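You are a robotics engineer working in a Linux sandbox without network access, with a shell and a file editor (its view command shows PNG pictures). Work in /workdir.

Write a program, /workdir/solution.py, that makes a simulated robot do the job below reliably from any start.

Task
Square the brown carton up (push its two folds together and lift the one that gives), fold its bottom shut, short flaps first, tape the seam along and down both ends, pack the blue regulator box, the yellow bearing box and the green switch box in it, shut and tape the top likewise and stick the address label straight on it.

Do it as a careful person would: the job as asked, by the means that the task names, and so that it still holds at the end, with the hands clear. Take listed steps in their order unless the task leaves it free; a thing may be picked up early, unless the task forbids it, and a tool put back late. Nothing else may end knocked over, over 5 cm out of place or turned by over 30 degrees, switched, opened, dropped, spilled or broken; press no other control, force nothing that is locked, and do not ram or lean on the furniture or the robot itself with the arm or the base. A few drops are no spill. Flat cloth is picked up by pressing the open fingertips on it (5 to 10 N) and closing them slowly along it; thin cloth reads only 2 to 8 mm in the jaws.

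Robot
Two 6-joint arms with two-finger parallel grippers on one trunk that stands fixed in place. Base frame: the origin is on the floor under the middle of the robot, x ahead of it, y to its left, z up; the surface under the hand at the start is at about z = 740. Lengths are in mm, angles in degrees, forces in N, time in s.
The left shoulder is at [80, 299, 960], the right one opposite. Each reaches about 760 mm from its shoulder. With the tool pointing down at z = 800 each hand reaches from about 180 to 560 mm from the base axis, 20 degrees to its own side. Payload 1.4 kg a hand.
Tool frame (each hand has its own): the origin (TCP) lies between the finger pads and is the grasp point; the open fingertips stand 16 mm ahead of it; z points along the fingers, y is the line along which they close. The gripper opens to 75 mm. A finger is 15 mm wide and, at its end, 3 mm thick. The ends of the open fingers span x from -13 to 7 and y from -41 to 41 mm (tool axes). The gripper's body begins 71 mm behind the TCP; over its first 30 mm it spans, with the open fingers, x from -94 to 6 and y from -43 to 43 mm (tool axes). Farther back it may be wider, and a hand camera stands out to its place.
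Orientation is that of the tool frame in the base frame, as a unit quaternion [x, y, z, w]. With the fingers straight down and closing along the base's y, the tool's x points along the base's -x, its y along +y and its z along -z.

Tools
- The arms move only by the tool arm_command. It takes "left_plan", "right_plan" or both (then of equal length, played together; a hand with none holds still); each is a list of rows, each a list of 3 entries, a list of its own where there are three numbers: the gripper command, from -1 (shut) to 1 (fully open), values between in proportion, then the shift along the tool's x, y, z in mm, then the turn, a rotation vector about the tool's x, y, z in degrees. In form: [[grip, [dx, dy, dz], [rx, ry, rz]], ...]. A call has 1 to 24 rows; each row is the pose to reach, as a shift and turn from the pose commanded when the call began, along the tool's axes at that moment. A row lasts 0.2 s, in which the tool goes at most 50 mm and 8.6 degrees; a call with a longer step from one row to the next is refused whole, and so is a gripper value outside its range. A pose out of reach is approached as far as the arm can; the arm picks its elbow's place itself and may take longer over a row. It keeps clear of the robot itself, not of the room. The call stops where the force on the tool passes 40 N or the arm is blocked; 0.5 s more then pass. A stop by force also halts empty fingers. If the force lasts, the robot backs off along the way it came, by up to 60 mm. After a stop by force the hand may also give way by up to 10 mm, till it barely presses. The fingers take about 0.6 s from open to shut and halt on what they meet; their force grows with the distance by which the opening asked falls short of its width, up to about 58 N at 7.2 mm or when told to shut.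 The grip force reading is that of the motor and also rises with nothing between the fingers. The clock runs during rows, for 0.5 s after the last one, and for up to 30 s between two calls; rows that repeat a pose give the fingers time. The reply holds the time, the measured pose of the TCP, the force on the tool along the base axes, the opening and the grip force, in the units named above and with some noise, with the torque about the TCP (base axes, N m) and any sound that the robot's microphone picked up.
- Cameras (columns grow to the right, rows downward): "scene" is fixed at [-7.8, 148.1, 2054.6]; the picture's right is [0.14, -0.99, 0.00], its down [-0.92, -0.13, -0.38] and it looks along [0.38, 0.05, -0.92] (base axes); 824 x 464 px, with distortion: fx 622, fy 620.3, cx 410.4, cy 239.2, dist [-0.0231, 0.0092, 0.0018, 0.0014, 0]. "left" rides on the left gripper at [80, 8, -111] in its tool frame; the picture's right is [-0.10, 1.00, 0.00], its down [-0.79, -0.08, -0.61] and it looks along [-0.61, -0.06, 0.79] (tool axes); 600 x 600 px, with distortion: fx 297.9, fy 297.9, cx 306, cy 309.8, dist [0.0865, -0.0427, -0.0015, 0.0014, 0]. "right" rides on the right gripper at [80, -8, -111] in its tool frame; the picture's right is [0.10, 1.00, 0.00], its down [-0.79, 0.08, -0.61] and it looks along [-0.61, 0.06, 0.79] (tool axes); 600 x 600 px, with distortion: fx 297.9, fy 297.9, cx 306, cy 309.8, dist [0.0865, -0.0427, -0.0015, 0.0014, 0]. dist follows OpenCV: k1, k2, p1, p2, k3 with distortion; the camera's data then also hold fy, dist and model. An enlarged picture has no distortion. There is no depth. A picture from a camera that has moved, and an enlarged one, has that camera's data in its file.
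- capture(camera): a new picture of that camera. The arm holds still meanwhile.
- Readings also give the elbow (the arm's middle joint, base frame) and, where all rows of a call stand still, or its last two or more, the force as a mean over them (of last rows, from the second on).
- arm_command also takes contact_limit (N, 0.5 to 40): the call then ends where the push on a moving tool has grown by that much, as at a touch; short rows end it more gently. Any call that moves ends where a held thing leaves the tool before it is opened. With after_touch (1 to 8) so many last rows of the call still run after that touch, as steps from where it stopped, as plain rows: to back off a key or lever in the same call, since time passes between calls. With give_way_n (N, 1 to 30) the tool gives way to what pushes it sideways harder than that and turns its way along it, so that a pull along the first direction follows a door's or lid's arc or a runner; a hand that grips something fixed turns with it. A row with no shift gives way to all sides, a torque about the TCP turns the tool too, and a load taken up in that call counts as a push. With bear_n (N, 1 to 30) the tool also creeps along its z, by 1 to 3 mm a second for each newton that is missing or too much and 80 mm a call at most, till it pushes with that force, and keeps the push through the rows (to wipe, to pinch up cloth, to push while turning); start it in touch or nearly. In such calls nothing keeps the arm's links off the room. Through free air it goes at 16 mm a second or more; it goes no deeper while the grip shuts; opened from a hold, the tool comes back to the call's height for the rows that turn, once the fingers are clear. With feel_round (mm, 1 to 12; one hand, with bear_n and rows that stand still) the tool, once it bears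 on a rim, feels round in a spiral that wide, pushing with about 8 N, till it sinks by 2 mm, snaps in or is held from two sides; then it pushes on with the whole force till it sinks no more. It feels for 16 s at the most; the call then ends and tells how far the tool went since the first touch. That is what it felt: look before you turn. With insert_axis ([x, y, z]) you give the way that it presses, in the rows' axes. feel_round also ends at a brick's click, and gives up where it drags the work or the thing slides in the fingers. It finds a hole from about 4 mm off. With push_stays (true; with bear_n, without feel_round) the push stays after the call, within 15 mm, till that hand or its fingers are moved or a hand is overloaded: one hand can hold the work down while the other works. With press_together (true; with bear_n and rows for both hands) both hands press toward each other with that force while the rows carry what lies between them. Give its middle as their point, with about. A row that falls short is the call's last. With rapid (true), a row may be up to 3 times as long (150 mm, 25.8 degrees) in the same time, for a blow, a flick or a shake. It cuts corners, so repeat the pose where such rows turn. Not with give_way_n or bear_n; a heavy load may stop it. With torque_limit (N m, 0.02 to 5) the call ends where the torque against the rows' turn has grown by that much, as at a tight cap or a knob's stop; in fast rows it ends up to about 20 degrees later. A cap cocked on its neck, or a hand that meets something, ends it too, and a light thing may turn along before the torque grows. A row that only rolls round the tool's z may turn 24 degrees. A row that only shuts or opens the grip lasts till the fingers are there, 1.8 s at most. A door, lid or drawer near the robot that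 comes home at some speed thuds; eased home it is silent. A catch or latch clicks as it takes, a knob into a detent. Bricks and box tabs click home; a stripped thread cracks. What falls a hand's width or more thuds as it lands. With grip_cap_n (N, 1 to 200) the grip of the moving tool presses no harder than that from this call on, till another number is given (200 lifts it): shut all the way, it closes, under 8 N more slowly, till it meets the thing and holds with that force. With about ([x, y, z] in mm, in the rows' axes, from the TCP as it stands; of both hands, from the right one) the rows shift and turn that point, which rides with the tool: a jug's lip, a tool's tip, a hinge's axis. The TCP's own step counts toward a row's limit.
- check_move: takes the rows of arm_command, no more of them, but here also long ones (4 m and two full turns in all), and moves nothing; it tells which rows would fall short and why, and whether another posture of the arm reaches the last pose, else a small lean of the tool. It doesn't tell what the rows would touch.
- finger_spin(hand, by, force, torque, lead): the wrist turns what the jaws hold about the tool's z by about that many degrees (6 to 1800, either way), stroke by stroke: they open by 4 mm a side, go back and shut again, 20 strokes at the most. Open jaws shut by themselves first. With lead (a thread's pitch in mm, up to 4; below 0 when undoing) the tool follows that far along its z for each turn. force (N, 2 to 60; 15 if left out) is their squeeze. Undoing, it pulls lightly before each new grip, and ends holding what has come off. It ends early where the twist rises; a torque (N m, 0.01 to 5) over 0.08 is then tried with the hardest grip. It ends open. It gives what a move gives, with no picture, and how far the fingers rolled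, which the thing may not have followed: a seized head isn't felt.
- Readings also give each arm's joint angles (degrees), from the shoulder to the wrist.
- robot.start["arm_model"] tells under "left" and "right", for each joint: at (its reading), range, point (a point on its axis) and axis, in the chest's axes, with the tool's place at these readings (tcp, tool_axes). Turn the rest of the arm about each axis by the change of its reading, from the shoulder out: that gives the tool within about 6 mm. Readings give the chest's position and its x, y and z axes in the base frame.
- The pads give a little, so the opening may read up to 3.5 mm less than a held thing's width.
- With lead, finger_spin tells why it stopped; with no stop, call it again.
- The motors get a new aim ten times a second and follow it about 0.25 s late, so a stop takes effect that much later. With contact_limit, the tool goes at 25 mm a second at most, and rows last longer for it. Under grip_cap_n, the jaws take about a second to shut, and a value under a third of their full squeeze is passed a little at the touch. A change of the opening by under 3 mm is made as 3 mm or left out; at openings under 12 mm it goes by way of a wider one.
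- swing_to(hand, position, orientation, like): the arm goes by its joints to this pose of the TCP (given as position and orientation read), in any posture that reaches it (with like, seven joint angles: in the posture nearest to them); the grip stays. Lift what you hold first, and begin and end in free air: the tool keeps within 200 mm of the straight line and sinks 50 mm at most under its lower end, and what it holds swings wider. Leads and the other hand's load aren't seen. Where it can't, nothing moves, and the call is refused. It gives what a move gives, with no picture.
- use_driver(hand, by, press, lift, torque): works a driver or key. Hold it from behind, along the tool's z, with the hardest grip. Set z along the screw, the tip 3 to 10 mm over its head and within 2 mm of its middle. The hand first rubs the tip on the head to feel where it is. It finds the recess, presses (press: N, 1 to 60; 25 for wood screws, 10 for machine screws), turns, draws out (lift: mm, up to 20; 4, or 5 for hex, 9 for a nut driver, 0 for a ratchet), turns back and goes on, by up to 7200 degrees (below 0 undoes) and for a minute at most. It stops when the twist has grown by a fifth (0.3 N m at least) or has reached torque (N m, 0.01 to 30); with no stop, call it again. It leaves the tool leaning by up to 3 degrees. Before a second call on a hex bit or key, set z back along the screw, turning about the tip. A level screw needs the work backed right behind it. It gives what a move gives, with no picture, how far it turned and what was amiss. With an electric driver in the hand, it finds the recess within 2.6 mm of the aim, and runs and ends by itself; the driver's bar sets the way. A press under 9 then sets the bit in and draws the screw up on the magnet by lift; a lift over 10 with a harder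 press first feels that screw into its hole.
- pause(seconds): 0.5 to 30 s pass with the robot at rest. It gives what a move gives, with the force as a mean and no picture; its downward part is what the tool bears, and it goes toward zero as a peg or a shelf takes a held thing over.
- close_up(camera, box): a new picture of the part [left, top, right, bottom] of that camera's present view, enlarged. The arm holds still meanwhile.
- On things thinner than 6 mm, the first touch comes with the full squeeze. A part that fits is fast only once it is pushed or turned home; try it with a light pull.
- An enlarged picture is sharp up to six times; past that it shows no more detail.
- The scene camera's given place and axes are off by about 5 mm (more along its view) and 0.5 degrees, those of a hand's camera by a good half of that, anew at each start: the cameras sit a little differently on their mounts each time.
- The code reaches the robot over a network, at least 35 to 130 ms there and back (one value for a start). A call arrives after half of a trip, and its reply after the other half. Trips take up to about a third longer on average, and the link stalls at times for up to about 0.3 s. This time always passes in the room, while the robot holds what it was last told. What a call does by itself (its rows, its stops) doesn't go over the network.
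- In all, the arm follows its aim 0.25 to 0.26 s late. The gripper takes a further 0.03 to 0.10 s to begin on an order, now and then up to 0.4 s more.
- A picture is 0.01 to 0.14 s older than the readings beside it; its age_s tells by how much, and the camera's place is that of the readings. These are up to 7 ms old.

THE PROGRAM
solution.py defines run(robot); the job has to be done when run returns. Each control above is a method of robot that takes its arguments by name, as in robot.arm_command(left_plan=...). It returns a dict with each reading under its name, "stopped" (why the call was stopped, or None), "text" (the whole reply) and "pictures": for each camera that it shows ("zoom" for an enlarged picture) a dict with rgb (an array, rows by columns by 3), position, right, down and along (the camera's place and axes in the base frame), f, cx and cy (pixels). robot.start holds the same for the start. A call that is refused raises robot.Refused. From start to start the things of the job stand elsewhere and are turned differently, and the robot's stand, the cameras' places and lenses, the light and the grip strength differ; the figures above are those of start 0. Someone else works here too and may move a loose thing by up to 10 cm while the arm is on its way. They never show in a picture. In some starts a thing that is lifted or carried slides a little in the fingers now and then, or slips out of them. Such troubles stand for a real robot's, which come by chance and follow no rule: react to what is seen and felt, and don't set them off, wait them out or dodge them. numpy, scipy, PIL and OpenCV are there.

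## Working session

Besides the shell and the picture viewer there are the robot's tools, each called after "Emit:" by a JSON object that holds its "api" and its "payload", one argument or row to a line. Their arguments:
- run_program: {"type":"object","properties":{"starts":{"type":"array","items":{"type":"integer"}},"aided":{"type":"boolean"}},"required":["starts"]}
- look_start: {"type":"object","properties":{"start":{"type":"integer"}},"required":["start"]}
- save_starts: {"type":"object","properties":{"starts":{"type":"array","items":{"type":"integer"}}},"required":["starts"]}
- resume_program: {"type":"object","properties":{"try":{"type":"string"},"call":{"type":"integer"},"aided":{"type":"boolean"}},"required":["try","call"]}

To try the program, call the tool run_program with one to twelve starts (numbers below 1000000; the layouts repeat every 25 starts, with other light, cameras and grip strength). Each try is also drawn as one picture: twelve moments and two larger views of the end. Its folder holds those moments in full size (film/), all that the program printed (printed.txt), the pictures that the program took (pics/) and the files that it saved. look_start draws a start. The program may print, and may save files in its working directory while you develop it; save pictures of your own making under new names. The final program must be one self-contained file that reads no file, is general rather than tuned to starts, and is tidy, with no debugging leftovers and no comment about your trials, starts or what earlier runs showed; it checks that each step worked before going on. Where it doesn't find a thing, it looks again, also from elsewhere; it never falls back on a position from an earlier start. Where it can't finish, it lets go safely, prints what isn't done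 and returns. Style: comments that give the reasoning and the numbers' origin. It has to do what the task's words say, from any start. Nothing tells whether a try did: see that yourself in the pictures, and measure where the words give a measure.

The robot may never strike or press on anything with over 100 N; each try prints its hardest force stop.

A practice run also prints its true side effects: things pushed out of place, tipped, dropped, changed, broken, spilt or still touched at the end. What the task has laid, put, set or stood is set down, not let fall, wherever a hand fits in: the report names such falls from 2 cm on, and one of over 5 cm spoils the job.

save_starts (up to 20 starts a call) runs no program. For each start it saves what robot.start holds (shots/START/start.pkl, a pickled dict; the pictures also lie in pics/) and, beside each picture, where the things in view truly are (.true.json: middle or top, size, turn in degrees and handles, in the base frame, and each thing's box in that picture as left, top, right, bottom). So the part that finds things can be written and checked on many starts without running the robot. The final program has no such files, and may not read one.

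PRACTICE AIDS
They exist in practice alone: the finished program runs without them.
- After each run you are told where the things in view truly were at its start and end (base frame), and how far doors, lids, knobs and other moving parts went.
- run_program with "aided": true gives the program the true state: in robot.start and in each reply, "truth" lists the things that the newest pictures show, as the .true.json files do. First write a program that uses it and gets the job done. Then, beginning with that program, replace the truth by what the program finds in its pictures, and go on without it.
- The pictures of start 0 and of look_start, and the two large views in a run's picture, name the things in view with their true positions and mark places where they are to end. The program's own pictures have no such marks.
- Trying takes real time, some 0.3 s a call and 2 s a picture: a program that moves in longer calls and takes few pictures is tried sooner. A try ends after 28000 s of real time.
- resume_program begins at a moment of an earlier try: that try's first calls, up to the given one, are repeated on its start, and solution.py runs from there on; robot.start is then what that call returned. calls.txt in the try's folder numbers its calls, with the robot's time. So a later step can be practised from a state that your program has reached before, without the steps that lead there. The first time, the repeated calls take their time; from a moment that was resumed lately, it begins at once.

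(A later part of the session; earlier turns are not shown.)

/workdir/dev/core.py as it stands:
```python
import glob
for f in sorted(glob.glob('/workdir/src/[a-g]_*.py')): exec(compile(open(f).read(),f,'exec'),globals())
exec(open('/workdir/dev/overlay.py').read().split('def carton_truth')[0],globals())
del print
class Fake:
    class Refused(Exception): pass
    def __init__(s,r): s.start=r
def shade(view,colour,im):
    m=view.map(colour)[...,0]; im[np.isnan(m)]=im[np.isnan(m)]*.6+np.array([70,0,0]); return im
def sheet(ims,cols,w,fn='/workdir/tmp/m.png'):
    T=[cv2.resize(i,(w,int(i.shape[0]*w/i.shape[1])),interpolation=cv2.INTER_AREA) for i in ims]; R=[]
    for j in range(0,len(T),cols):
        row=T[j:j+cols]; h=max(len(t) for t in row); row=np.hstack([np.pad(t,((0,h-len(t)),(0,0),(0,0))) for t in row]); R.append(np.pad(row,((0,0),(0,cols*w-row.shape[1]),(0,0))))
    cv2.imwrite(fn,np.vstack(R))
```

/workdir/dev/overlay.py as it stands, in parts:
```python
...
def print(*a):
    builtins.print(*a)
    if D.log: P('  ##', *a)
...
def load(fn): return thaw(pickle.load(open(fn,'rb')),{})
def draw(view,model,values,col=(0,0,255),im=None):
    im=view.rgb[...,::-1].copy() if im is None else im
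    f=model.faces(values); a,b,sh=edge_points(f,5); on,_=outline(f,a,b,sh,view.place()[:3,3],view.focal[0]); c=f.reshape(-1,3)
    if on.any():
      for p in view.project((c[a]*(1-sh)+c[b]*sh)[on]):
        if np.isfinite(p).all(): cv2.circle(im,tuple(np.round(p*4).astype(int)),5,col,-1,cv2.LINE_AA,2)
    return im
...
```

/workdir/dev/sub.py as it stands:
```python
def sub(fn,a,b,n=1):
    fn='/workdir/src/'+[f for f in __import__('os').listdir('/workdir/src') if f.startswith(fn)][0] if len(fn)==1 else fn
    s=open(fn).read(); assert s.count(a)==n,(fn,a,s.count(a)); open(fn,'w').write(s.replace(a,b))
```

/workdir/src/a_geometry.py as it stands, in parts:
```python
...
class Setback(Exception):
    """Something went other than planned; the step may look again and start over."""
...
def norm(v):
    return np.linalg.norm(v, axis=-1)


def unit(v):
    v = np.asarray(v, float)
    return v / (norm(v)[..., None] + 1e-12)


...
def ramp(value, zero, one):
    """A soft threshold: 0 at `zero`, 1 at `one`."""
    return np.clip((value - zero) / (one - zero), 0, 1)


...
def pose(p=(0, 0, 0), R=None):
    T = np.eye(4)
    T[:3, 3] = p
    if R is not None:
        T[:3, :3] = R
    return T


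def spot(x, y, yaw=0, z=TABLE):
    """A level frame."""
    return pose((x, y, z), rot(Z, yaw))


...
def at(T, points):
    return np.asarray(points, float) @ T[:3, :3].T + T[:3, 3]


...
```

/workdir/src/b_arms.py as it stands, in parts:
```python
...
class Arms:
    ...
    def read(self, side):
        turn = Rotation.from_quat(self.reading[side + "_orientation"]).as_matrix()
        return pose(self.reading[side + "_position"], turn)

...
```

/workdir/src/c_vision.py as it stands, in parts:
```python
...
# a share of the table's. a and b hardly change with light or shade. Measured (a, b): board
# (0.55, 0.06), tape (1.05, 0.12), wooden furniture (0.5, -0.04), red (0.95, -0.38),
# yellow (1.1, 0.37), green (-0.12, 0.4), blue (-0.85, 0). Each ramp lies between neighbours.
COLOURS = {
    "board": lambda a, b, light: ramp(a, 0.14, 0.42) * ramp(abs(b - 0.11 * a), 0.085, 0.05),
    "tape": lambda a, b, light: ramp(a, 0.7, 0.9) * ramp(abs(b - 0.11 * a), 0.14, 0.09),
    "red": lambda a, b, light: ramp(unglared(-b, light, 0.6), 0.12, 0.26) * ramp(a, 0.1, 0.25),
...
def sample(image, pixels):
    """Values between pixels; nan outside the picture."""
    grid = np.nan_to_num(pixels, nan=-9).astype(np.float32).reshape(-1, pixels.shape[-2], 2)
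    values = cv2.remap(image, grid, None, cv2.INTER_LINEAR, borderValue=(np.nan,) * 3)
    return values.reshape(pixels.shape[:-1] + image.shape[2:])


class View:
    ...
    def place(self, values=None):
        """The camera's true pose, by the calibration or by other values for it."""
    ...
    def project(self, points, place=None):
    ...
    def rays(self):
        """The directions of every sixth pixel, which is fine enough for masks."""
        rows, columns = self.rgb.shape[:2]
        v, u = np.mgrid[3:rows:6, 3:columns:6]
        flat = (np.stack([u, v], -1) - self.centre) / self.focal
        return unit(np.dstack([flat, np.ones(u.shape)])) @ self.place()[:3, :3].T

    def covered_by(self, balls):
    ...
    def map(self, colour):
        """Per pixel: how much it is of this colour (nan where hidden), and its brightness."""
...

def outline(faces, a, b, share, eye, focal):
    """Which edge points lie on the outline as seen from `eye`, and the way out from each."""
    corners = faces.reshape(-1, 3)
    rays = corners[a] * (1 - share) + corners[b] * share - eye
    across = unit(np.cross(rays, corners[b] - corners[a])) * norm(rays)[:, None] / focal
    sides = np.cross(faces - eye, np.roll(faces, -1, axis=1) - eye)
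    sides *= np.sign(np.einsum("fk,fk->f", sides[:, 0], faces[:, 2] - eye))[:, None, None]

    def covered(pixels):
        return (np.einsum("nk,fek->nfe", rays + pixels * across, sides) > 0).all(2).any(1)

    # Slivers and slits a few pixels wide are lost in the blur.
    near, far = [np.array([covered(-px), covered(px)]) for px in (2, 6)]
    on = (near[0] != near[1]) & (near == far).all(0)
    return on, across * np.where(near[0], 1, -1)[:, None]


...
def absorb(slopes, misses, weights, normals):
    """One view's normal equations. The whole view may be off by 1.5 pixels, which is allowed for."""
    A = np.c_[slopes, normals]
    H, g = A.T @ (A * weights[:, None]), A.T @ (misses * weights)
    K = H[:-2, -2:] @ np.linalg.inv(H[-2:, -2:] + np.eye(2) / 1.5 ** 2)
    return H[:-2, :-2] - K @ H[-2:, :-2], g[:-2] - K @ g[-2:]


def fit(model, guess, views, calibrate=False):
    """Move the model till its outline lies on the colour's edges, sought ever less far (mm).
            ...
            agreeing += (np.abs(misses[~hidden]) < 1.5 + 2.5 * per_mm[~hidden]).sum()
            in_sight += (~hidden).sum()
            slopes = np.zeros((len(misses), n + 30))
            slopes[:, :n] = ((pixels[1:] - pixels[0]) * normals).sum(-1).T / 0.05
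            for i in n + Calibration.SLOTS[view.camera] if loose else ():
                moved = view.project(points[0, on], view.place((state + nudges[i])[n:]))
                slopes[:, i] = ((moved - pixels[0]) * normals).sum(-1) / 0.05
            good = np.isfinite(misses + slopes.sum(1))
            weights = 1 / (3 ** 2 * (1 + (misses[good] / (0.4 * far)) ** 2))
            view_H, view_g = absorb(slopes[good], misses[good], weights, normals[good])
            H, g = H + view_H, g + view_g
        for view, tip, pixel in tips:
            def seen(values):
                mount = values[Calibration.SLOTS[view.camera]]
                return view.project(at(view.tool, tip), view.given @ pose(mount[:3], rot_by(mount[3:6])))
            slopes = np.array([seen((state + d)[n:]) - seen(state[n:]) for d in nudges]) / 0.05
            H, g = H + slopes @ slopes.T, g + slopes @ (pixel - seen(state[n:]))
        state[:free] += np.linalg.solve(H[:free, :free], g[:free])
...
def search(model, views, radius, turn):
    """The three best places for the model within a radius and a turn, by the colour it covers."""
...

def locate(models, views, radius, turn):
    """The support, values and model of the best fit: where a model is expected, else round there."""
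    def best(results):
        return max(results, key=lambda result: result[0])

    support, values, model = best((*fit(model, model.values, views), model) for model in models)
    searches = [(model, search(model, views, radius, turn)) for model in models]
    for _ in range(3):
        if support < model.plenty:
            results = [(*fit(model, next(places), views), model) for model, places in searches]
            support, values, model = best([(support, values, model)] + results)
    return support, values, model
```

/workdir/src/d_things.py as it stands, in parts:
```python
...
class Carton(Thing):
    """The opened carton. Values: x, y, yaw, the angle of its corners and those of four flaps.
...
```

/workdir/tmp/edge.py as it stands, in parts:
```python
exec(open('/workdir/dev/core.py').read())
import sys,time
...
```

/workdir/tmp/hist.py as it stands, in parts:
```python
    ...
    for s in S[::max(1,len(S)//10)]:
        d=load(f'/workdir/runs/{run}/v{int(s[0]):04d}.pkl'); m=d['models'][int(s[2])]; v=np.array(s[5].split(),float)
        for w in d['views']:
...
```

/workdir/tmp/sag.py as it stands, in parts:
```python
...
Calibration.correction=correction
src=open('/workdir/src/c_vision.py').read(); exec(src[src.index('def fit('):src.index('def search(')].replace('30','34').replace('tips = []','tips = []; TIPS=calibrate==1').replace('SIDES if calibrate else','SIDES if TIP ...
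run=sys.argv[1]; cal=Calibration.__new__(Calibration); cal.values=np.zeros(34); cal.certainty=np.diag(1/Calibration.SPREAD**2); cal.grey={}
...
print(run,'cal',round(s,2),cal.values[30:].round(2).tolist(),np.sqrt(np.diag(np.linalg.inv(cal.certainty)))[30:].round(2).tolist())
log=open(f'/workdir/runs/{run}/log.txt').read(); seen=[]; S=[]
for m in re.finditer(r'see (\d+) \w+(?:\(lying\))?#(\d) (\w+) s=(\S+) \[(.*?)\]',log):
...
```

View /workdir/tmp/m.png

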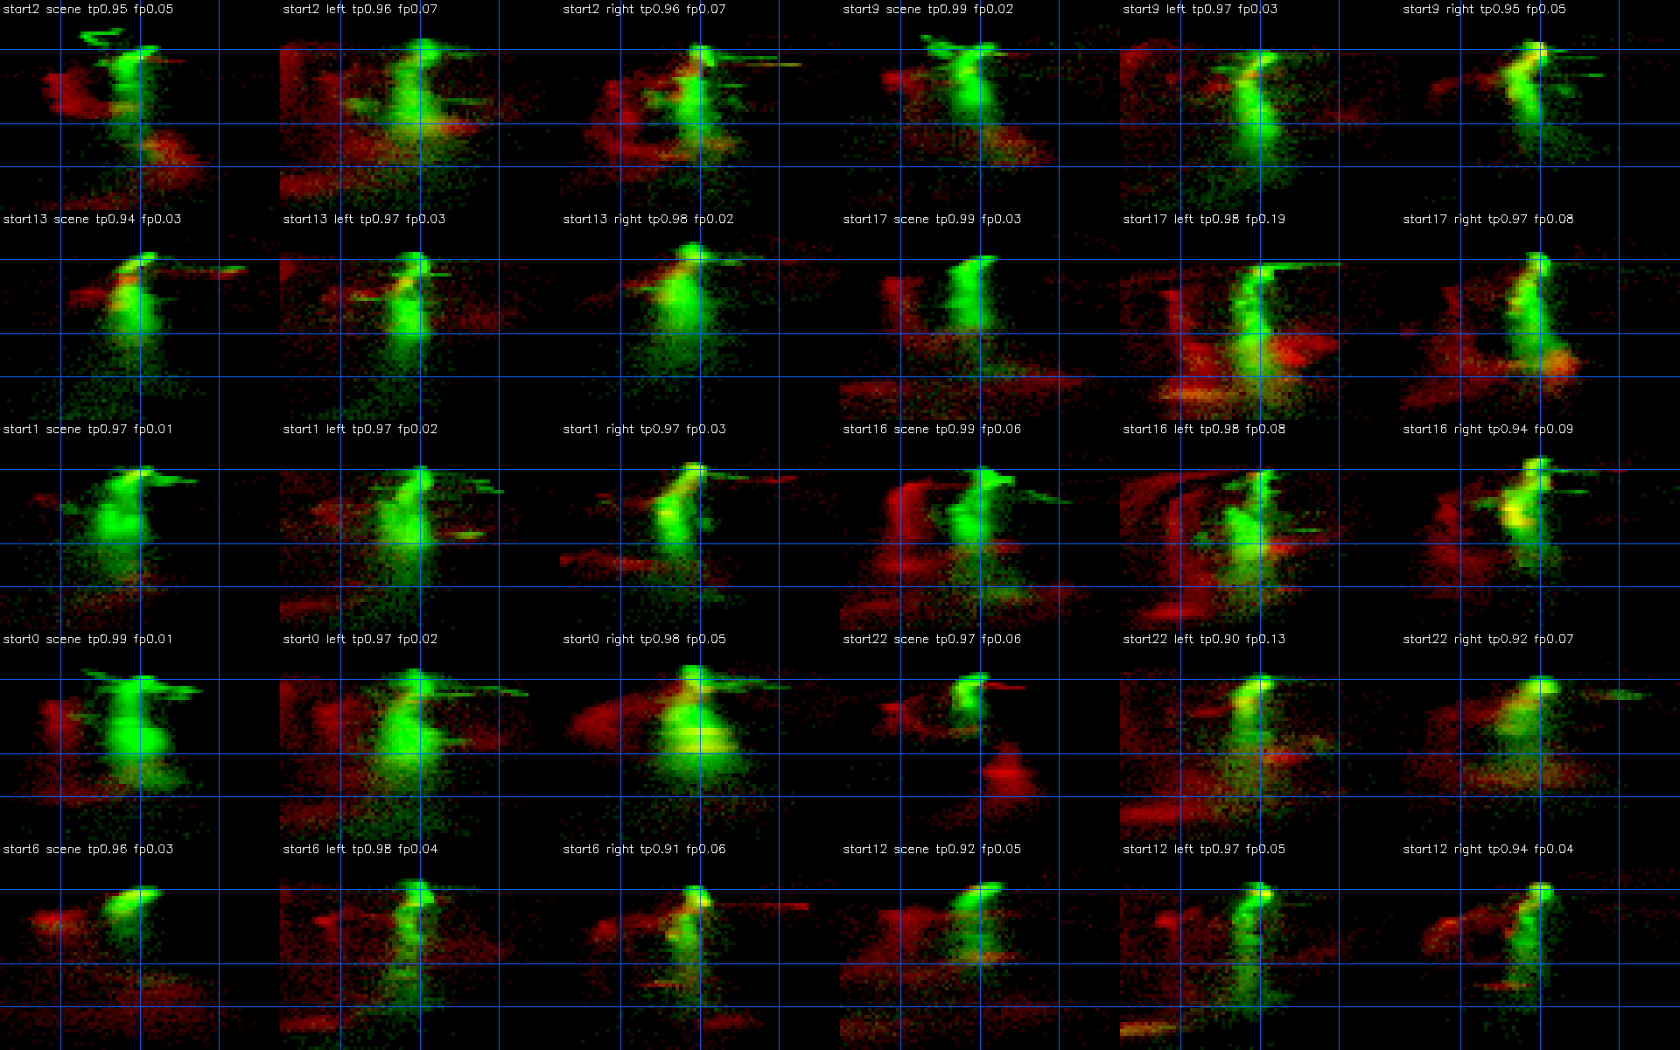

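```bash
cd /workdir; cp -r src src_077; cat > dev/bench.py <<'EOF'
# bench.py run... : redo every carton look with the present code; errors against truth
exec(open('/workdir/dev/core.py').read())
import sys,time,re
for run in sys.argv[1:]:
    L=open(f'/workdir/runs/{run}/log.txt').read(); E=[];out=[];bad=[]
    for s in re.findall(r'see (\d+) Carton#(\d) (\w+) s=([\d.]+) \[([^\]]+)\].*TRUE mid\[([^\]]+)\](.*)',L):
        d=load(f'/workdir/runs/{run}/v{int(s[0]):04d}.pkl'); ms=[Carton(m.values,m.lying,m.other_end,m.taped) for m in d['models']]
        sup,v,m=locate(ms,d['views'],d['radius'],d['turn']); t=np.array(s[5].split(),float); o=np.array(s[4].split(),float)
        E.append([*(v[:2]-t[:2]),*(o[:2]-t[:2]),sup,float(s[3]),int(s[0])])
        if ms.index(m)!=int(s[1]): bad.append(f'{s[0]}:{s[1]}->{ms.index(m)} {v} {s[6][-70:]}')
    E=np.array(E); n=E[:,:2]-np.median(E[:,:2],0); o=E[:,2:4]-np.median(E[:,2:4],0)
    print(run,len(E),'new rms',np.sqrt((n**2).mean(0)).round(2),'old',np.sqrt((o**2).mean(0)).round(2),'support',E[:,4].mean().round(3),E[:,4].min().round(2),'old',E[:,5].mean().round(3),E[:,5].min())
    print('  worst',[(int(E[i,6]),n[i].round().tolist(),round(E[i,4],2)) for i in np.argsort(-norm(n))[:6]])
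    for b in bad: print('  ',b)
EOF
cat > tmp/ed.py <<'EOF'
exec(open('/workdir/dev/sub.py').read())
sub('c', '''# (0.55, 0.06), tape (1.05, 0.12), wooden furniture (0.5, -0.04), red (0.95, -0.38),
# yellow (1.1, 0.37), green (-0.12, 0.4), blue (-0.85, 0). Each ramp lies between neighbours.
COLOURS = {
    "board": lambda a, b, light: ramp(a, 0.14, 0.42) * ramp(abs(b - 0.11 * a), 0.085, 0.05),
''','''# (0.55, 0.06), tape (1.05, 0.12), wooden furniture (0.5, -0.02), red (0.95, -0.38),
# yellow (1.1, 0.37), green (-0.12, 0.4), blue (-0.85, 0). Each ramp lies between neighbours.
# The floor under the table is as brown as board, but darker.
COLOURS = {
    "table": lambda a, b, light: ramp(light, 0.35, 0.6) * ramp(np.hypot(a, b), 0.3, 0.15),
    "board": lambda a, b, light: (ramp(a, 0.14, 0.42) * ramp(abs(b - 0.11 * a - 0.005), 0.072, 0.045)
                                  * ramp(light, 0.14, 0.27)),
''')
sub('c','''        flat = (np.stack([u, v], -1) - self.centre) / self.focal
        return unit(np.dstack([flat, np.ones(u.shape)])) @ self.place()[:3, :3].T
''','''        bent = (np.stack([u, v], -1) - self.centre) / self.focal
        flat = cv2.undistortPoints(bent.reshape(-1, 1, 2), np.eye(3), np.array(self.lens))
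        return unit(np.dstack([flat.reshape(bent.shape), np.ones(u.shape)])) @ self.place()[:3, :3].T
''')
sub('c','''def outline(faces, a, b, share, eye, focal):
''','''def meeting(faces, eye, rays):
    """Which rays from `eye` meet any of the faces."""
    sides = np.cross(faces - eye, np.roll(faces, -1, axis=1) - eye)
    sides *= np.sign(np.einsum("fk,fk->f", sides[:, 0], faces[:, 2] - eye))[:, None, None]
    return (np.einsum("...k,fek->...fe", rays, sides) > 0).all(-1).any(-1)


def outline(faces, a, b, share, eye, focal):
''')
sub('c','''    sides = np.cross(faces - eye, np.roll(faces, -1, axis=1) - eye)
    sides *= np.sign(np.einsum("fk,fk->f", sides[:, 0], faces[:, 2] - eye))[:, None, None]

    def covered(pixels):
        return (np.einsum("nk,fek->nfe", rays + pixels * across, sides) > 0).all(2).any(1)

    # Slivers and slits a few pixels wide are lost in the blur.
    near, far = [np.array([covered(-px), covered(px)]) for px in (2, 6)]
''','''    # Slivers and slits a few pixels wide are lost in the blur.
    near, far = meeting(faces, eye, rays + np.multiply.outer([(-2, 2), (-6, 6)], across))
''')
s=open('/workdir/src/c_vision.py').read(); i=s.index('def locate(')
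s=s[:i]+'''def coverage(model, values, views):
    """By how much area the model's silhouette covers more of its colour than of others."""
    faces, total = model.faces(values), 0
    for view in views:
        eye = view.place()[:3, 3]
        seen = view.map(model.colour)[3::6, 3::6, 0][meeting(faces, eye, view.rays())]
        total += np.nansum(seen - 0.5) * (norm(faces.mean((0, 1)) - eye) / view.focal[0]) ** 2
    return total


def locate(models, views, radius, turn):
    """The support, values and model of the best fit: where a model is expected, else round there."""
    def support(result):
        return result[0]

    best = [(*fit(model, model.values, views), model) for model in models]
    searches = [search(model, views, radius, turn) for model in models]
    for _ in range(3):
        if max(map(support, best)) < models[0].plenty:
            best = [max(old, (*fit(model, next(places), views), model), key=support)
                    for old, model, places in zip(best, models, searches)]
    # Models that differ by a flap share most of their outline, so the area decides between them.
    rivals = [result for result in best if support(result) > max(map(support, best)) - 0.12]
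    return max(rivals, key=lambda result: coverage(result[2], result[1], views))


def table_edge(views):
    """A frame on the table's near edge, x inward: the line along which its colour begins."""
    x, y = np.mgrid[130:480:3, -250:450:10]
    lines = []
    for turn in range(-50, 51, 2):
        points = at(spot(0, 0, turn), np.dstack([x, y, 0 * x]))
        seen = np.array([sample(view.map("table"), view.project(points))[..., 0] for view in views])
        rise = seen[:, 4:] - seen[:, :-4]
        score = np.nansum(rise, axis=(0, 2)) / (np.isfinite(rise).sum((0, 2)) + 30)
        lines.append((score.max(), turn, x[score.argmax() + 2, 0]))
    score, turn, distance = max(lines)
    if score < 0.3:
        raise Setback("the table's edge is not to be seen")
    return spot(0, 0, turn) @ pose((distance, 0, 0))
'''
open('/workdir/src/c_vision.py','w').write(s)
EOF
cat dev/sub.py; python3 tmp/ed.py; export OMP_NUM_THREADS=1 OPENBLAS_NUM_THREADS=1; (python3 dev/bench.py 077_start2 > tmp/b1.txt 2>&1 &  python3 dev/bench.py 077_start17 077_start13 077_start9 > tmp/b2.txt 2>&1; wait); cat tmp/b1.txt tmp/b2.txt
```

```text
def sub(fn,a,b,n=1):
    fn='/workdir/src/'+[f for f in __import__('os').listdir('/workdir/src') if f.startswith(fn)][0] if len(fn)==1 else fn
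    s=open(fn).read(); assert s.count(a)==n,(fn,a,s.count(a)); open(fn,'w').write(s.replace(a,b))
077_start2 78 new rms [2.7 1.5] old [3.1 1.5] support 0.823 0.64 old 0.794 0.62
  worst [(623, [-8.0, 3.0], np.float64(0.64)), (613, [-9.0, -1.0], np.float64(0.72)), (598, [-6.0, 3.0], np.float64(0.81)), (643, [-7.0, -1.0], np.float64(0.72)), (628, [-6.0, -1.0], np.float64(0.72)), (528, [-6.0, -0.0], np.float64(0.81))]
   219:0->1 [428.9 -38.    9.3  89.1  53.8  -3.2  91.3  90.2] 0, -41.0, 921.0] 9 bbf=-2 fbf=52 lbf=92 rbf=91 ftf=2 bw=92 lw=88 rw=88
   252:0->1 [424.7 -50.4  15.7  90.6  53.9  53.1  91.2  89.4] [432.0, -55.0, 921.0] 15 bbf=51 fbf=52 lbf=92 rbf=90 bw=90 lw=90 rw=90
   373:0->1 [423.8 -49.9  17.7  90.5  89.9  89.6  90.   90. ] [431.0, -55.0, 921.0] 17 bbf=90 fbf=90 lbf=92 rbf=91 bw=90 lw=90 rw=90
   427:0->1 [426.7 -67.5  18.3  90.9  90.   89.6  90.   90. ] [434.0, -73.0, 921.0] 17 bbf=90 fbf=90 lbf=92 rbf=92 bw=90 lw=90 rw=90
   623:1->0 [377.6 100.8   0.   88.    2.4  -5.9  87.7  88. ] 0, 92.0, 748.0] 0 bbf=90 fbf=90 rbf=90 ltf=93 rtf=91 bw=90 lw=90 rw=90
   653:0->1 [383.4  96.8  -0.2  90.   -3.   -0.9  17.   -4.4] 0, 92.0, 748.0] 0 bbf=90 fbf=90 rbf=90 ltf=94 rtf=93 bw=90 lw=90 rw=90
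   688:0->1 [430.8 -39.    7.3  90.4  53.8  -1.3  88.   88. ]  -44.0, 748.0] 7 fbf=90 lbf=90 rbf=90 ftf=52 ltf=94 rtf=93 lw=90 rw=90
   703:0->1 [430.3 -38.2   7.3  90.4  54.3  46.6  88.   88. ]  748.0] 7 fbf=90 lbf=90 rbf=90 btf=45 ftf=52 ltf=94 rtf=93 lw=90 rw=90
   720:0->1 [428.1 -52.8  14.4  90.4  53.8  46.8  88.   88. ] 748.0] 13 fbf=90 lbf=90 rbf=90 btf=45 ftf=52 ltf=93 rtf=93 lw=90 rw=90
   879:1->0 [421.4 -51.5  18.   90.5  90.   89.9  90.   90. ] .0] tilt90 yaw-73 lbf=90 btf=90 ftf=90 ltf=94 rtf=94 bw=90 lw=90 rw=90
077_start17 18 new rms [1.4 1. ] old [1.6 0.9] support 0.835 0.64 old 0.8 0.55
  worst [(168, [-2.0, -2.0], np.float64(0.64)), (163, [2.0, -2.0], np.float64(0.86)), (184, [2.0, -1.0], np.float64(0.85)), (262, [-2.0, 0.0], np.float64(0.77)), (278, [-2.0, 0.0], np.float64(0.79)), (246, [-2.0, 0.0], np.float64(0.8))]
   278:1->0 [414.8 -55.7  10.4  90.8  52.4  52.5  82.2  93.1]  -57.0, 919.0] 11 bbf=51 fbf=52 lbf=90 rbf=92 ftf=-2 bw=89 lw=91 rw=91
077_start13 31 new rms [0.9 1. ] old [0.9 1. ] support 0.836 0.73 old 0.84 0.74
  worst [(356, [-0.0, -2.0], np.float64(0.8)), (413, [-2.0, -1.0], np.float64(0.81)), (418, [2.0, -1.0], np.float64(0.81)), (224, [0.0, 2.0], np.float64(0.85)), (207, [0.0, -2.0], np.float64(0.74)), (235, [0.0, 2.0], np.float64(0.86))]
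   350:0->1 [421.7 -50.2  16.9  90.9  89.5  89.5  90.   90. ] [431.0, -44.0, 921.0] 18 bbf=90 fbf=90 lbf=92 rbf=91 bw=89 lw=91 rw=91
077_start9 34 new rms [1.4 0.8] old [1.3 0.9] support 0.902 0.81 old 0.905 0.81
  worst [(427, [4.0, -1.0], np.float64(0.88)), (184, [3.0, -2.0], np.float64(0.88)), (458, [2.0, 1.0], np.float64(0.87)), (332, [2.0, 0.0], np.float64(0.82)), (194, [-1.0, -2.0], np.float64(0.9)), (211, [-2.0, -0.0], np.float64(0.9))]
   211:0->1 [439.5 -26.   11.5  88.9   1.4  -3.2  91.5  87.7] w-79 in[431.0, -25.0, 921.0] 11 bbf=-2 lbf=93 rbf=92 bw=91 lw=89 rw=89
```

```bash
cd /workdir; cat > tmp/t.py <<'EOF'
exec(open('/workdir/dev/core.py').read())
d=load('/workdir/runs/077_start2/v0653.pkl'); ims=[]
for m in d['models']:
    m=Carton(m.values,m.lying,m.other_end,m.taped); s,v=fit(m,m.values,d['views']); print(m.values,s,v,[round(coverage(m,v,[w])*36) for w in d['views']])
    for w in d['views']:
        c=w.map('board')[...,0]; im=np.clip(w.rgb[...,::-1]*(.6+.8*np.nan_to_num(c))[...,None],0,255).astype(np.uint8); im=draw(w,m,v,im=im); im=draw(w,m,np.r_[385,97.5,0,90,0,0,92,92],(0,255,0),im=im)
        ims.append(im[:400,100:500] if w.camera!='scene' else im[int(len(im)*.25):,int(im.shape[1]*.25):int(im.shape[1]*.75)])
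sheet(ims,3,560)
EOF
python3 tmp/t.py
```

```text
[380.4  98.9  -0.1  89.1  -1.1  -3.   88.   88. ] 0.5988142292490118 [377.2 101.5  -0.   87.8   2.7  -6.3  87.7  88. ] [18057, 37747, 28025]
[380.4  98.9  -0.1  89.1  -1.1  -3.   18.6  -5.3] 0.7887323943661971 [383.4  96.8  -0.2  90.   -3.   -0.9  17.   -4.4] [18281, 34141, 24697]
```

View /workdir/tmp/m.png

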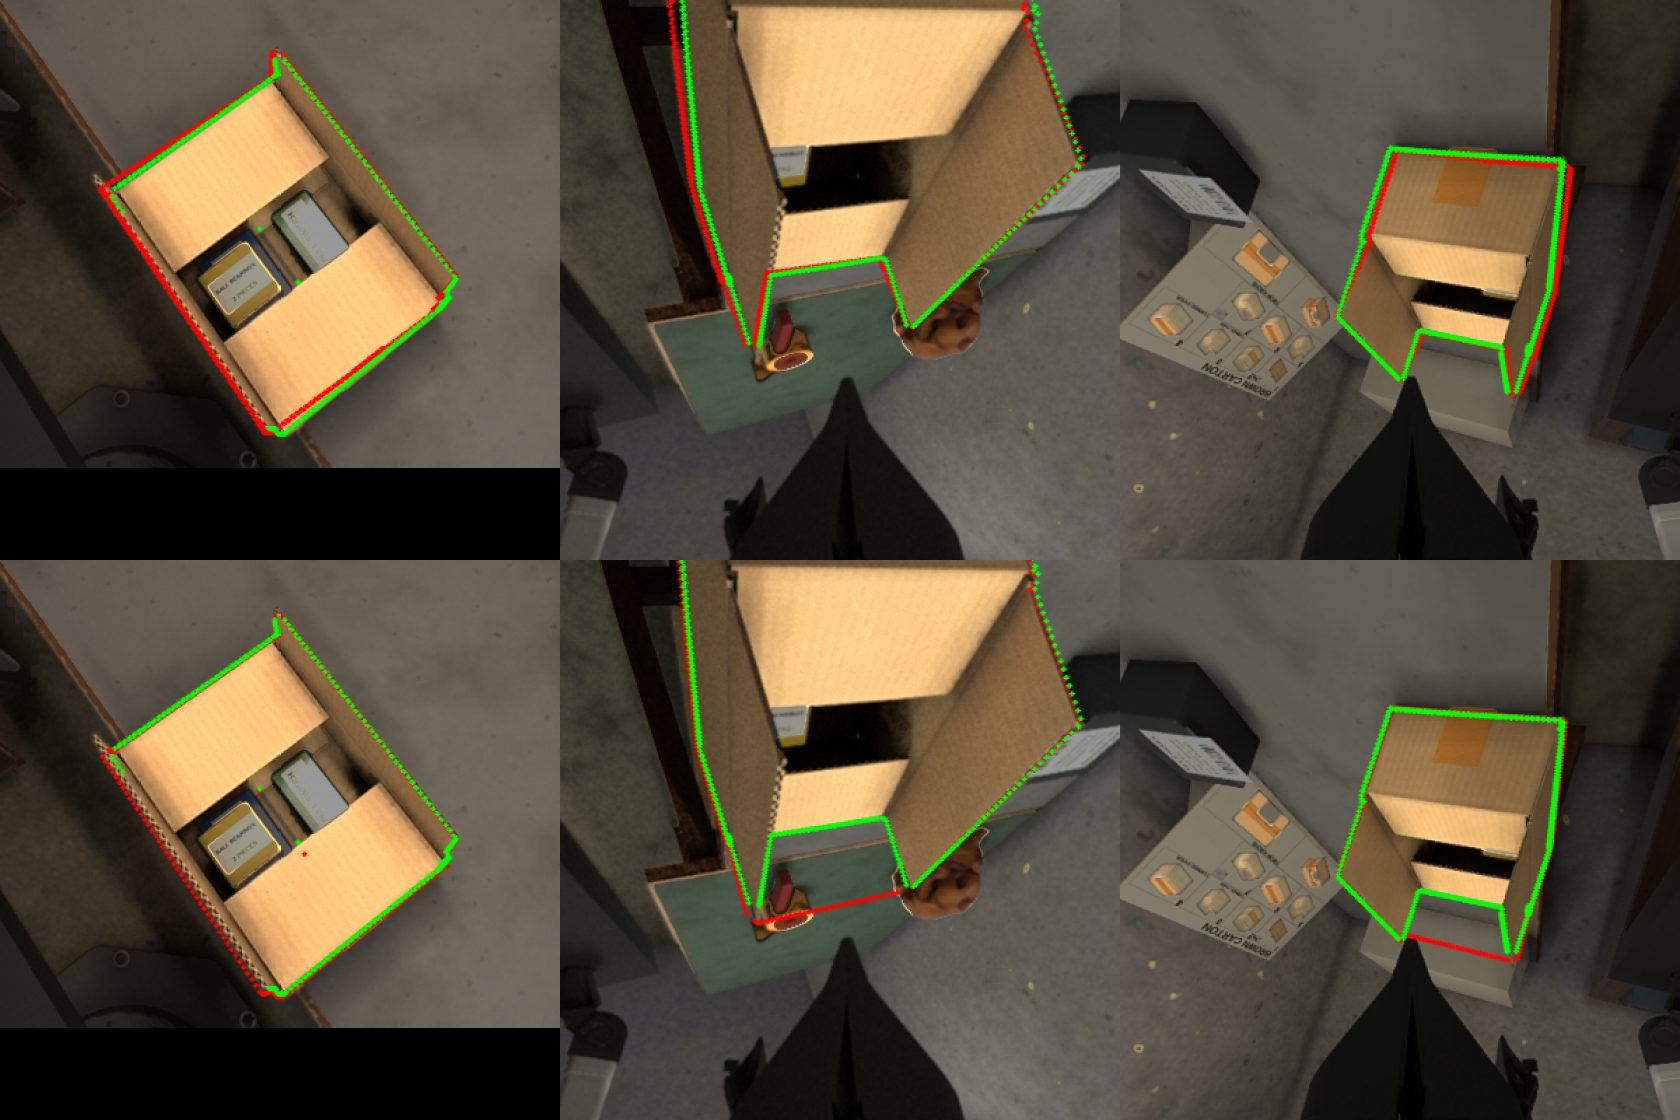

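```bash
cd /workdir; cat > tmp/t.py <<'EOF'
exec(open('/workdir/dev/core.py').read())
d=load('/workdir/runs/077_start2/v0653.pkl'); ims=[]
for w in d['views']:
    c=w.map('board')[...,0]; im=(np.dstack([np.nan_to_num(c,nan=.5),np.nan_to_num(c),np.nan_to_num(c)])*255).astype(np.uint8)
    ims.append(im[:400,100:500] if w.camera!='scene' else im[int(len(im)*.25):,int(im.shape[1]*.25):int(im.shape[1]*.75)])
for w in d['views']:
    im=np.clip(w.rgb[...,::-1]*2.,0,255).astype(np.uint8)
    ims.append(im[:400,100:500] if w.camera!='scene' else im[int(len(im)*.25):,int(im.shape[1]*.25):int(im.shape[1]*.75)])
sheet(ims,3,500)
EOF
python3 tmp/t.py
```

```text
(no output)
```

View /workdir/tmp/m.png

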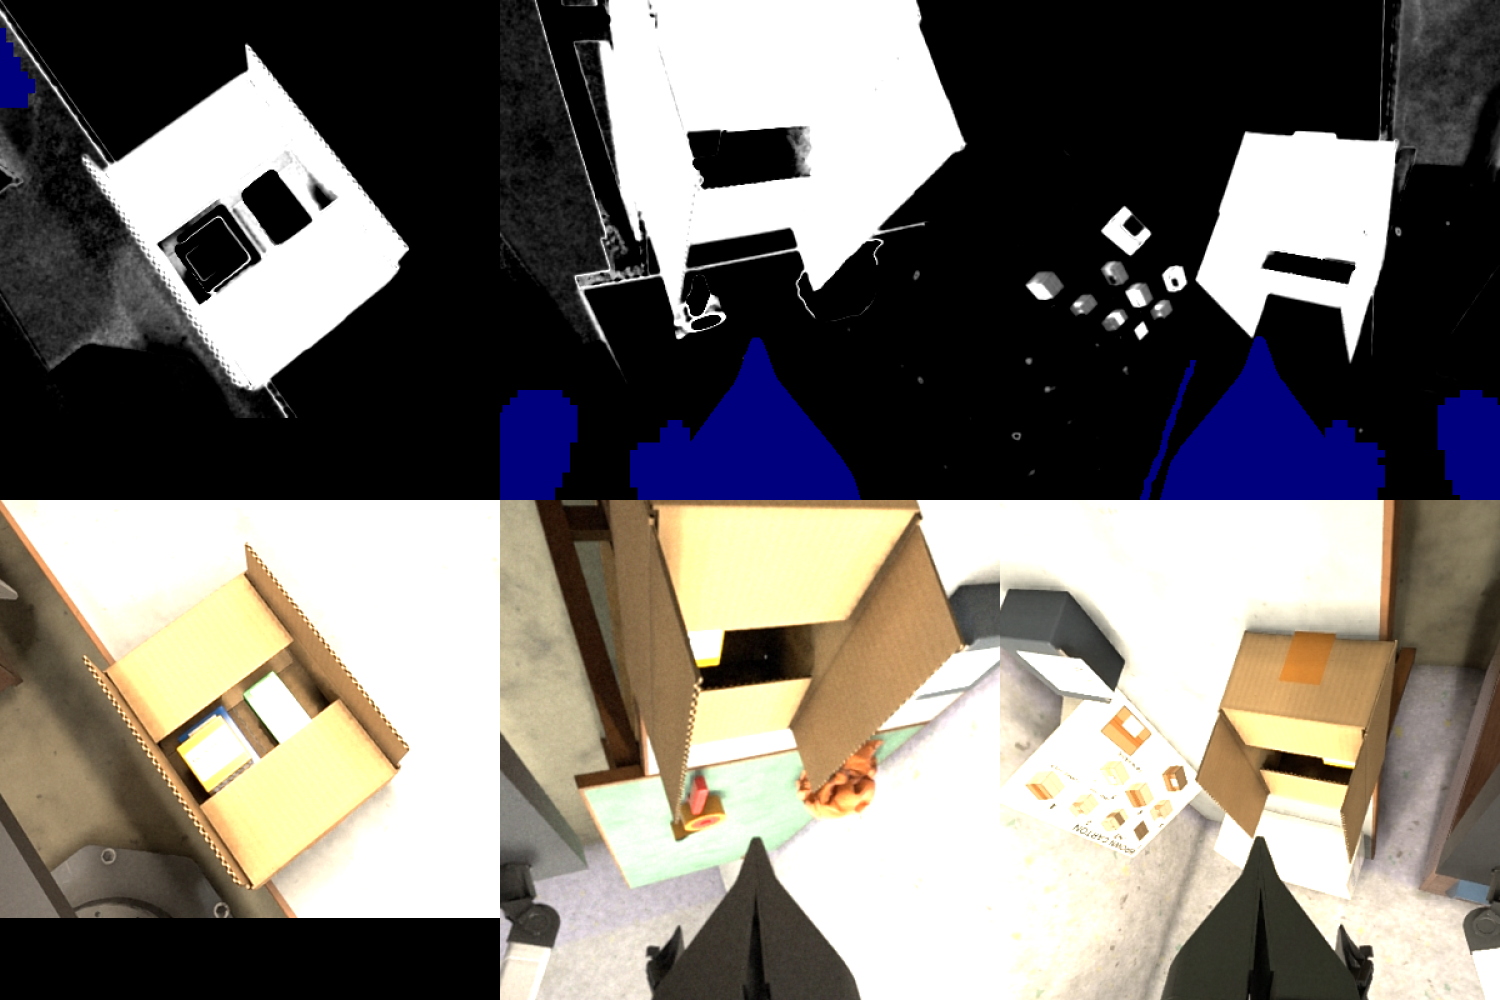

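```bash
cd /workdir; cat > tmp/ed.py <<'EOF'
exec(open('/workdir/dev/sub.py').read())
sub('c','''            weights = 1 / (3 ** 2 * (1 + (misses[good] / (0.4 * far)) ** 2))
''','''            # An edge is off by 2 pixels and 2.5 mm; far misses count less.
            weights = 1 / ((2 ** 2 + (2.5 * per_mm[good]) ** 2) * (1 + (misses[good] / (0.3 * far)) ** 2))
''')
sub('c','''    rivals = [result for result in best if support(result) > max(map(support, best)) - 0.12]
    return max(rivals, key=lambda result: coverage(result[2], result[1], views))
''','''    rivals = [result for result in best if support(result) > max(map(support, best)) - 0.2]
    areas = [coverage(model, values, views) for _, values, model in rivals]
    return next(result for result, area in zip(rivals, areas) if area >= max(areas) - 0.02 * abs(area))
''')
EOF
python3 tmp/ed.py; export OMP_NUM_THREADS=1 OPENBLAS_NUM_THREADS=1; (python3 dev/bench.py 077_start2 > tmp/b1.txt 2>&1 &  python3 dev/bench.py 077_start17 077_start13 077_start9 > tmp/b2.txt 2>&1; wait); cat tmp/b1.txt tmp/b2.txt | sed 's/np.float64//g'
```

```text
077_start2 78 new rms [2.7 1.7] old [3.1 1.5] support 0.818 0.58 old 0.794 0.62
  worst [(638, [-8.0, 4.0], (0.58)), (623, [-8.0, 3.0], (0.63)), (613, [-9.0, 0.0], (0.75)), (598, [-6.0, 3.0], (0.8)), (528, [-6.0, -0.0], (0.82)), (949, [-5.0, -3.0], (0.85))]
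   623:1->0 [377.6 101.    0.1  88.2   2.2  -5.8  87.9  88. ] 0, 92.0, 748.0] 0 bbf=90 fbf=90 rbf=90 ltf=93 rtf=91 bw=90 lw=90 rw=90
   638:1->0 [377.4 101.4   0.   88.2   2.3  -5.8  87.9  88. ] 0, 92.0, 748.0] 0 bbf=90 fbf=90 rbf=90 ltf=94 rtf=93 bw=90 lw=90 rw=90
   653:0->1 [383.7  97.   -0.3  90.1  -3.2  -0.7  16.7  -4.3] 0, 92.0, 748.0] 0 bbf=90 fbf=90 rbf=90 ltf=94 rtf=93 bw=90 lw=90 rw=90
   879:1->0 [421.5 -51.4  18.1  90.7  90.   89.9  90.   90. ] .0] tilt90 yaw-73 lbf=90 btf=90 ftf=90 ltf=94 rtf=94 bw=90 lw=90 rw=90
077_start17 18 new rms [1.4 1.5] old [1.6 0.9] support 0.84 0.77 old 0.8 0.55
  worst [(168, [1.0, -5.0], (0.78)), (246, [-3.0, 0.0], (0.8)), (262, [-3.0, 0.0], (0.77)), (278, [-2.0, 0.0], (0.79)), (163, [1.0, -2.0], (0.85)), (195, [-2.0, -0.0], (0.89))]
   246:1->0 [414.  -53.6  10.2  91.8  53.6  52.5  85.9  92.6]  -56.0, 919.0] 11 bbf=51 fbf=52 lbf=90 rbf=92 ftf=-2 bw=88 lw=92 rw=92
   278:1->0 [414.7 -55.7  10.4  90.8  52.7  52.4  82.1  93.2]  -57.0, 919.0] 11 bbf=51 fbf=52 lbf=90 rbf=92 ftf=-2 bw=89 lw=91 rw=91
   294:1->0 [414.7 -56.7  10.6  90.3  52.9  52.4  81.9  93.8]  -57.0, 919.0] 11 bbf=51 fbf=52 lbf=90 rbf=92 ftf=-2 bw=90 lw=90 rw=90
077_start13 31 new rms [1.  0.9] old [0.9 1. ] support 0.837 0.74 old 0.84 0.74
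  worst [(418, [2.0, -1.0], (0.82)), (235, [0.0, 2.0], (0.86)), (224, [0.0, 2.0], (0.85)), (241, [2.0, 0.0], (0.79)), (413, [-1.0, -1.0], (0.81)), (207, [0.0, -2.0], (0.75))]
   252:1->0 [423.2 -49.9  15.1  91.2  52.7  51.2  86.2  81.7] [432.0, -47.0, 921.0] 16 bbf=51 fbf=52 lbf=92 rbf=91 bw=89 lw=91 rw=91
077_start9 34 new rms [1.3 0.8] old [1.3 0.9] support 0.903 0.82 old 0.905 0.81
  worst [(427, [4.0, -0.0], (0.88)), (184, [3.0, -2.0], (0.86)), (458, [2.0, 1.0], (0.87)), (332, [2.0, 0.0], (0.82)), (194, [-2.0, -1.0], (0.91)), (211, [-2.0, -0.0], (0.9))]
```

```bash
cd /workdir; cat > tmp/t.py <<'EOF'
exec(open('/workdir/dev/core.py').read())
ims=[]
for n in ('0598','0528'):
  d=load(f'/workdir/runs/077_start2/v{n}.pkl')
  for m in d['models'][:1]:
    m=Carton(m.values,m.lying,m.other_end,m.taped); s,v=fit(m,m.values,d['views']); print(m.values,s,v)
    t=np.r_[399,102.5,-.5,90,0,0,0,0]; print(fit(m,t,d['views']))
    for w in d['views']:
        c=w.map('board')[...,0]; im=np.clip(w.rgb[...,::-1]*(.6+.8*np.nan_to_num(c))[...,None],0,255).astype(np.uint8); im=draw(w,m,v,im=im); im=draw(w,m,t,(0,255,0),im=im)
        p=w.project(m.faces(v).reshape(-1,3)); lo=np.clip(np.nanmin(p,0)-30,0,None).astype(int); hi=(np.nanmax(p,0)+30).astype(int)
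        ims.append(im[lo[1]:hi[1],lo[0]:hi[0]])
sheet(ims,3,520)
EOF
python3 tmp/t.py
```

```text
[391.7 103.5   0.6  88.9   0.8  -3.    4.   -6.8] 0.8016528925619835 [392.7 105.4   0.1  89.    0.7  -0.1   4.7  -8.8]
(np.float64(0.8406374501992032), array([396.1, 102.5,  -0.8,  90.5,  -1.9,  -0. ,   2.3,  -4.9]))
[395.3 101.5   0.7  89.8   7.6  -3.3   1.6  -4.4] 0.8183856502242153 [395.8 102.    0.1  89.9   3.5  -2.4   2.1  -4.8]
(np.float64(0.8729792147806005), array([397.3, 101.7,  -0.4,  90.2,  -0.4,  -0.8,   2. ,  -4.6]))
```

View /workdir/tmp/m.png

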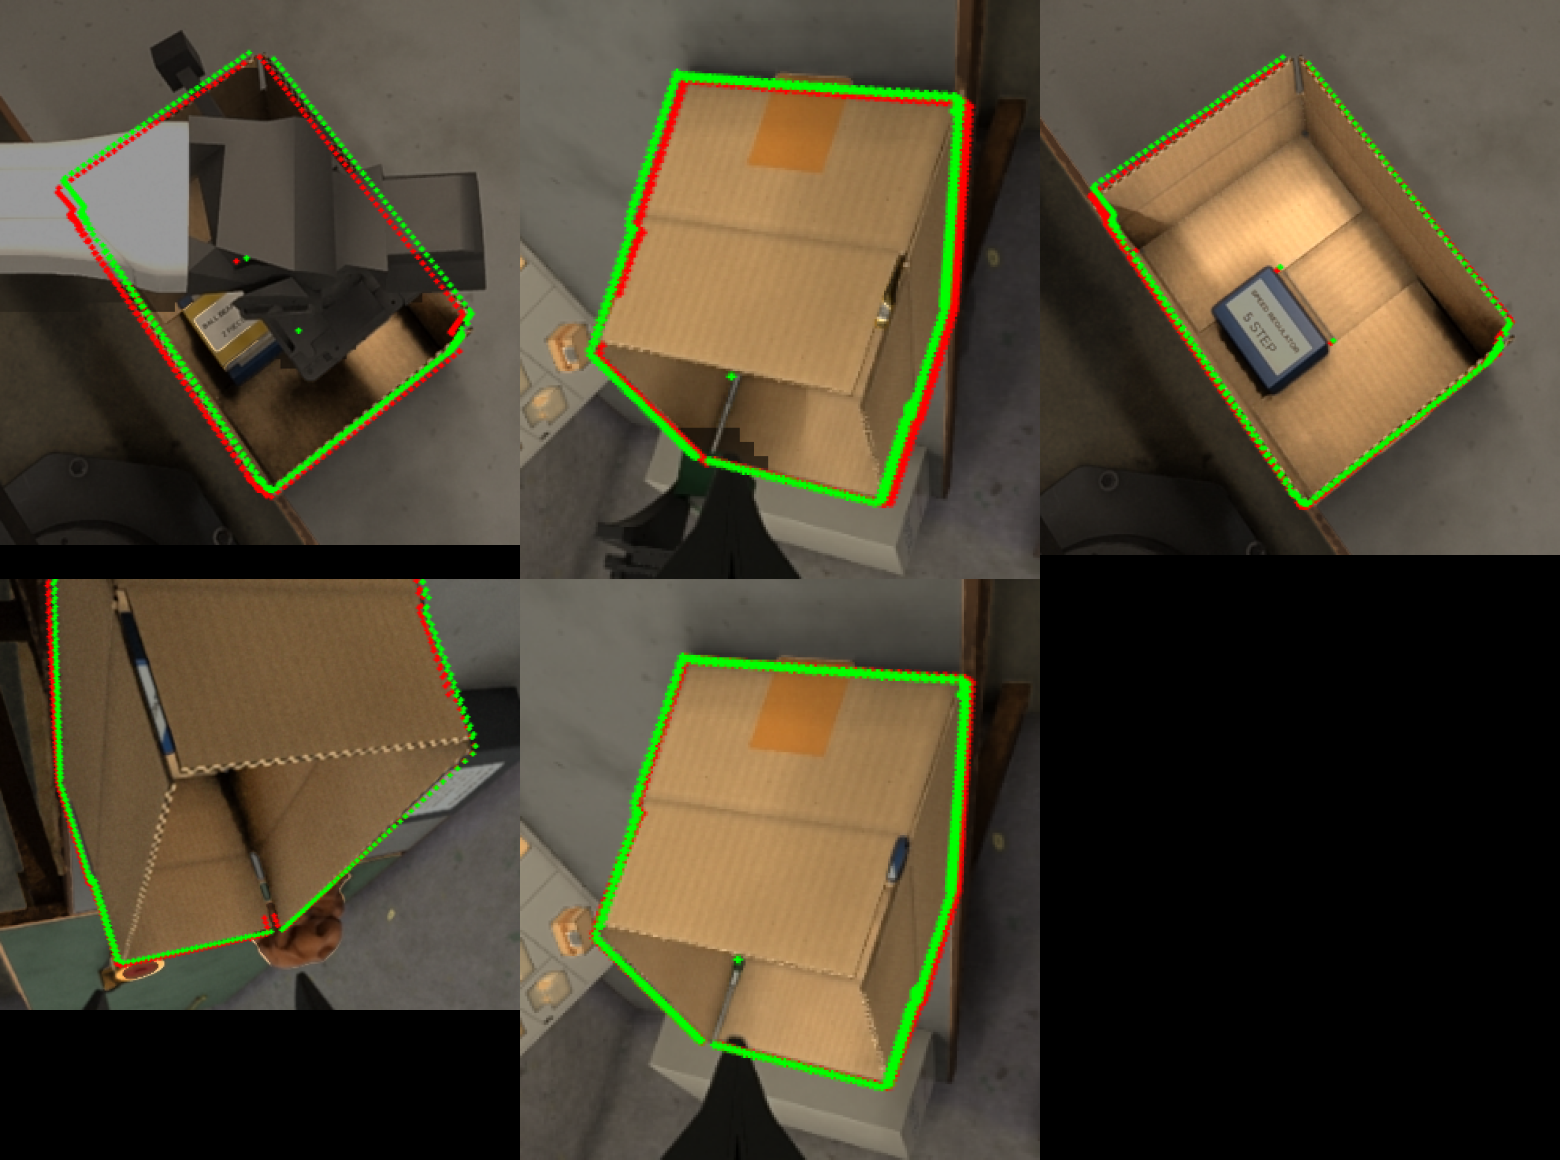

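```bash
cd /workdir; cat > tmp/ed.py <<'EOF'
exec(open('/workdir/dev/sub.py').read())
sub('c','''    rivals = [result for result in best if support(result) > max(map(support, best)) - 0.2]
''','''    rivals = [result for result in best if support(result) >= min(models[0].enough, max(map(support, best)))]
''')
EOF
python3 tmp/ed.py; cat > tmp/var.py <<'EOF'
import sys,re,glob,time
src=open('/workdir/dev/core.py').read()
def variant(subs):
    G={}; exec(src,G); s=open('/workdir/src/c_vision.py').read()
    for a,b in subs: assert a in s,a; s=s.replace(a,b)
    exec(s,G); return G
V={'now':[],
 'shift.7':[('/ 1.5 ** 2)','/ 0.7 ** 2)')],
 'cauchy.15':[('(0.3 * far)','(0.15 * far + 0.8)')],
 'both':[('/ 1.5 ** 2)','/ 0.7 ** 2)'),('(0.3 * far)','(0.15 * far + 0.8)')],
 'gm':[('/ 1.5 ** 2)','/ 0.7 ** 2)'),('(0.3 * far)) ** 2))','(0.3 * far + 1)) ** 2) ** 2)')],
 'shift.3':[('/ 1.5 ** 2)','/ 0.3 ** 2)'),('(0.3 * far)','(0.15 * far + 0.8)')]}
for name in sys.argv[1:]:
    G=variant(V[name]); np=G['np']; out=[]
    for run,g in (('077_start2',(-7.7,5.5)),('077_start17',(-9.5,-.5)),('077_start13',(-8.7,-4.2)),('077_start9',(9.7,1.2))):
        L=open(f'/workdir/runs/{run}/log.txt').read(); E=[]
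        for s in re.findall(r'see (\d+) Carton#(\d) (\w+) s=([\d.]+) \[([^\]]+)\].*TRUE mid\[([^\]]+)\](.*)',L)[::2 if run!='077_start17' else 1]:
            d=G['load'](f'/workdir/runs/{run}/v{int(s[0]):04d}.pkl'); m=d['models'][int(s[1])]; m=G['Carton'](m.values,m.lying,m.other_end,m.taped)
            sup,v=G['fit'](m,m.values,d['views']); E.append([*(v[:2]-np.array(s[5].split(),float)[:2]-g),sup])
        E=np.array(E); n=np.hypot(*E[:,:2].T); out.append(f'{np.sqrt((n**2).mean()):.2f}/{n.max():.1f}/{E[:,2].mean():.3f}')
    print(name,*out,flush=True)
EOF
export OMP_NUM_THREADS=1 OPENBLAS_NUM_THREADS=1; (python3 tmp/var.py now shift.7 gm > tmp/b1.txt 2>&1 &  python3 tmp/var.py cauchy.15 both shift.3 > tmp/b2.txt 2>&1; wait); cat tmp/b1.txt tmp/b2.txt
```

```text
now 2.93/8.4/0.821 3.22/10.9/0.820 1.28/2.0/0.830 1.43/2.5/0.905
shift.7 2.75/7.8/0.832 3.05/11.3/0.831 1.28/2.8/0.840 1.12/2.2/0.912
gm 2.35/5.6/0.835 3.34/12.6/0.824 1.39/2.9/0.832 1.11/2.1/0.910
cauchy.15 2.63/8.5/0.829 3.14/10.4/0.819 1.28/2.2/0.829 1.44/2.5/0.906
both 2.14/5.4/0.839 3.03/11.3/0.832 1.22/2.7/0.843 1.12/2.2/0.913
shift.3 2.42/6.0/0.837 2.96/11.2/0.831 1.64/3.0/0.843 1.04/1.7/0.913
```

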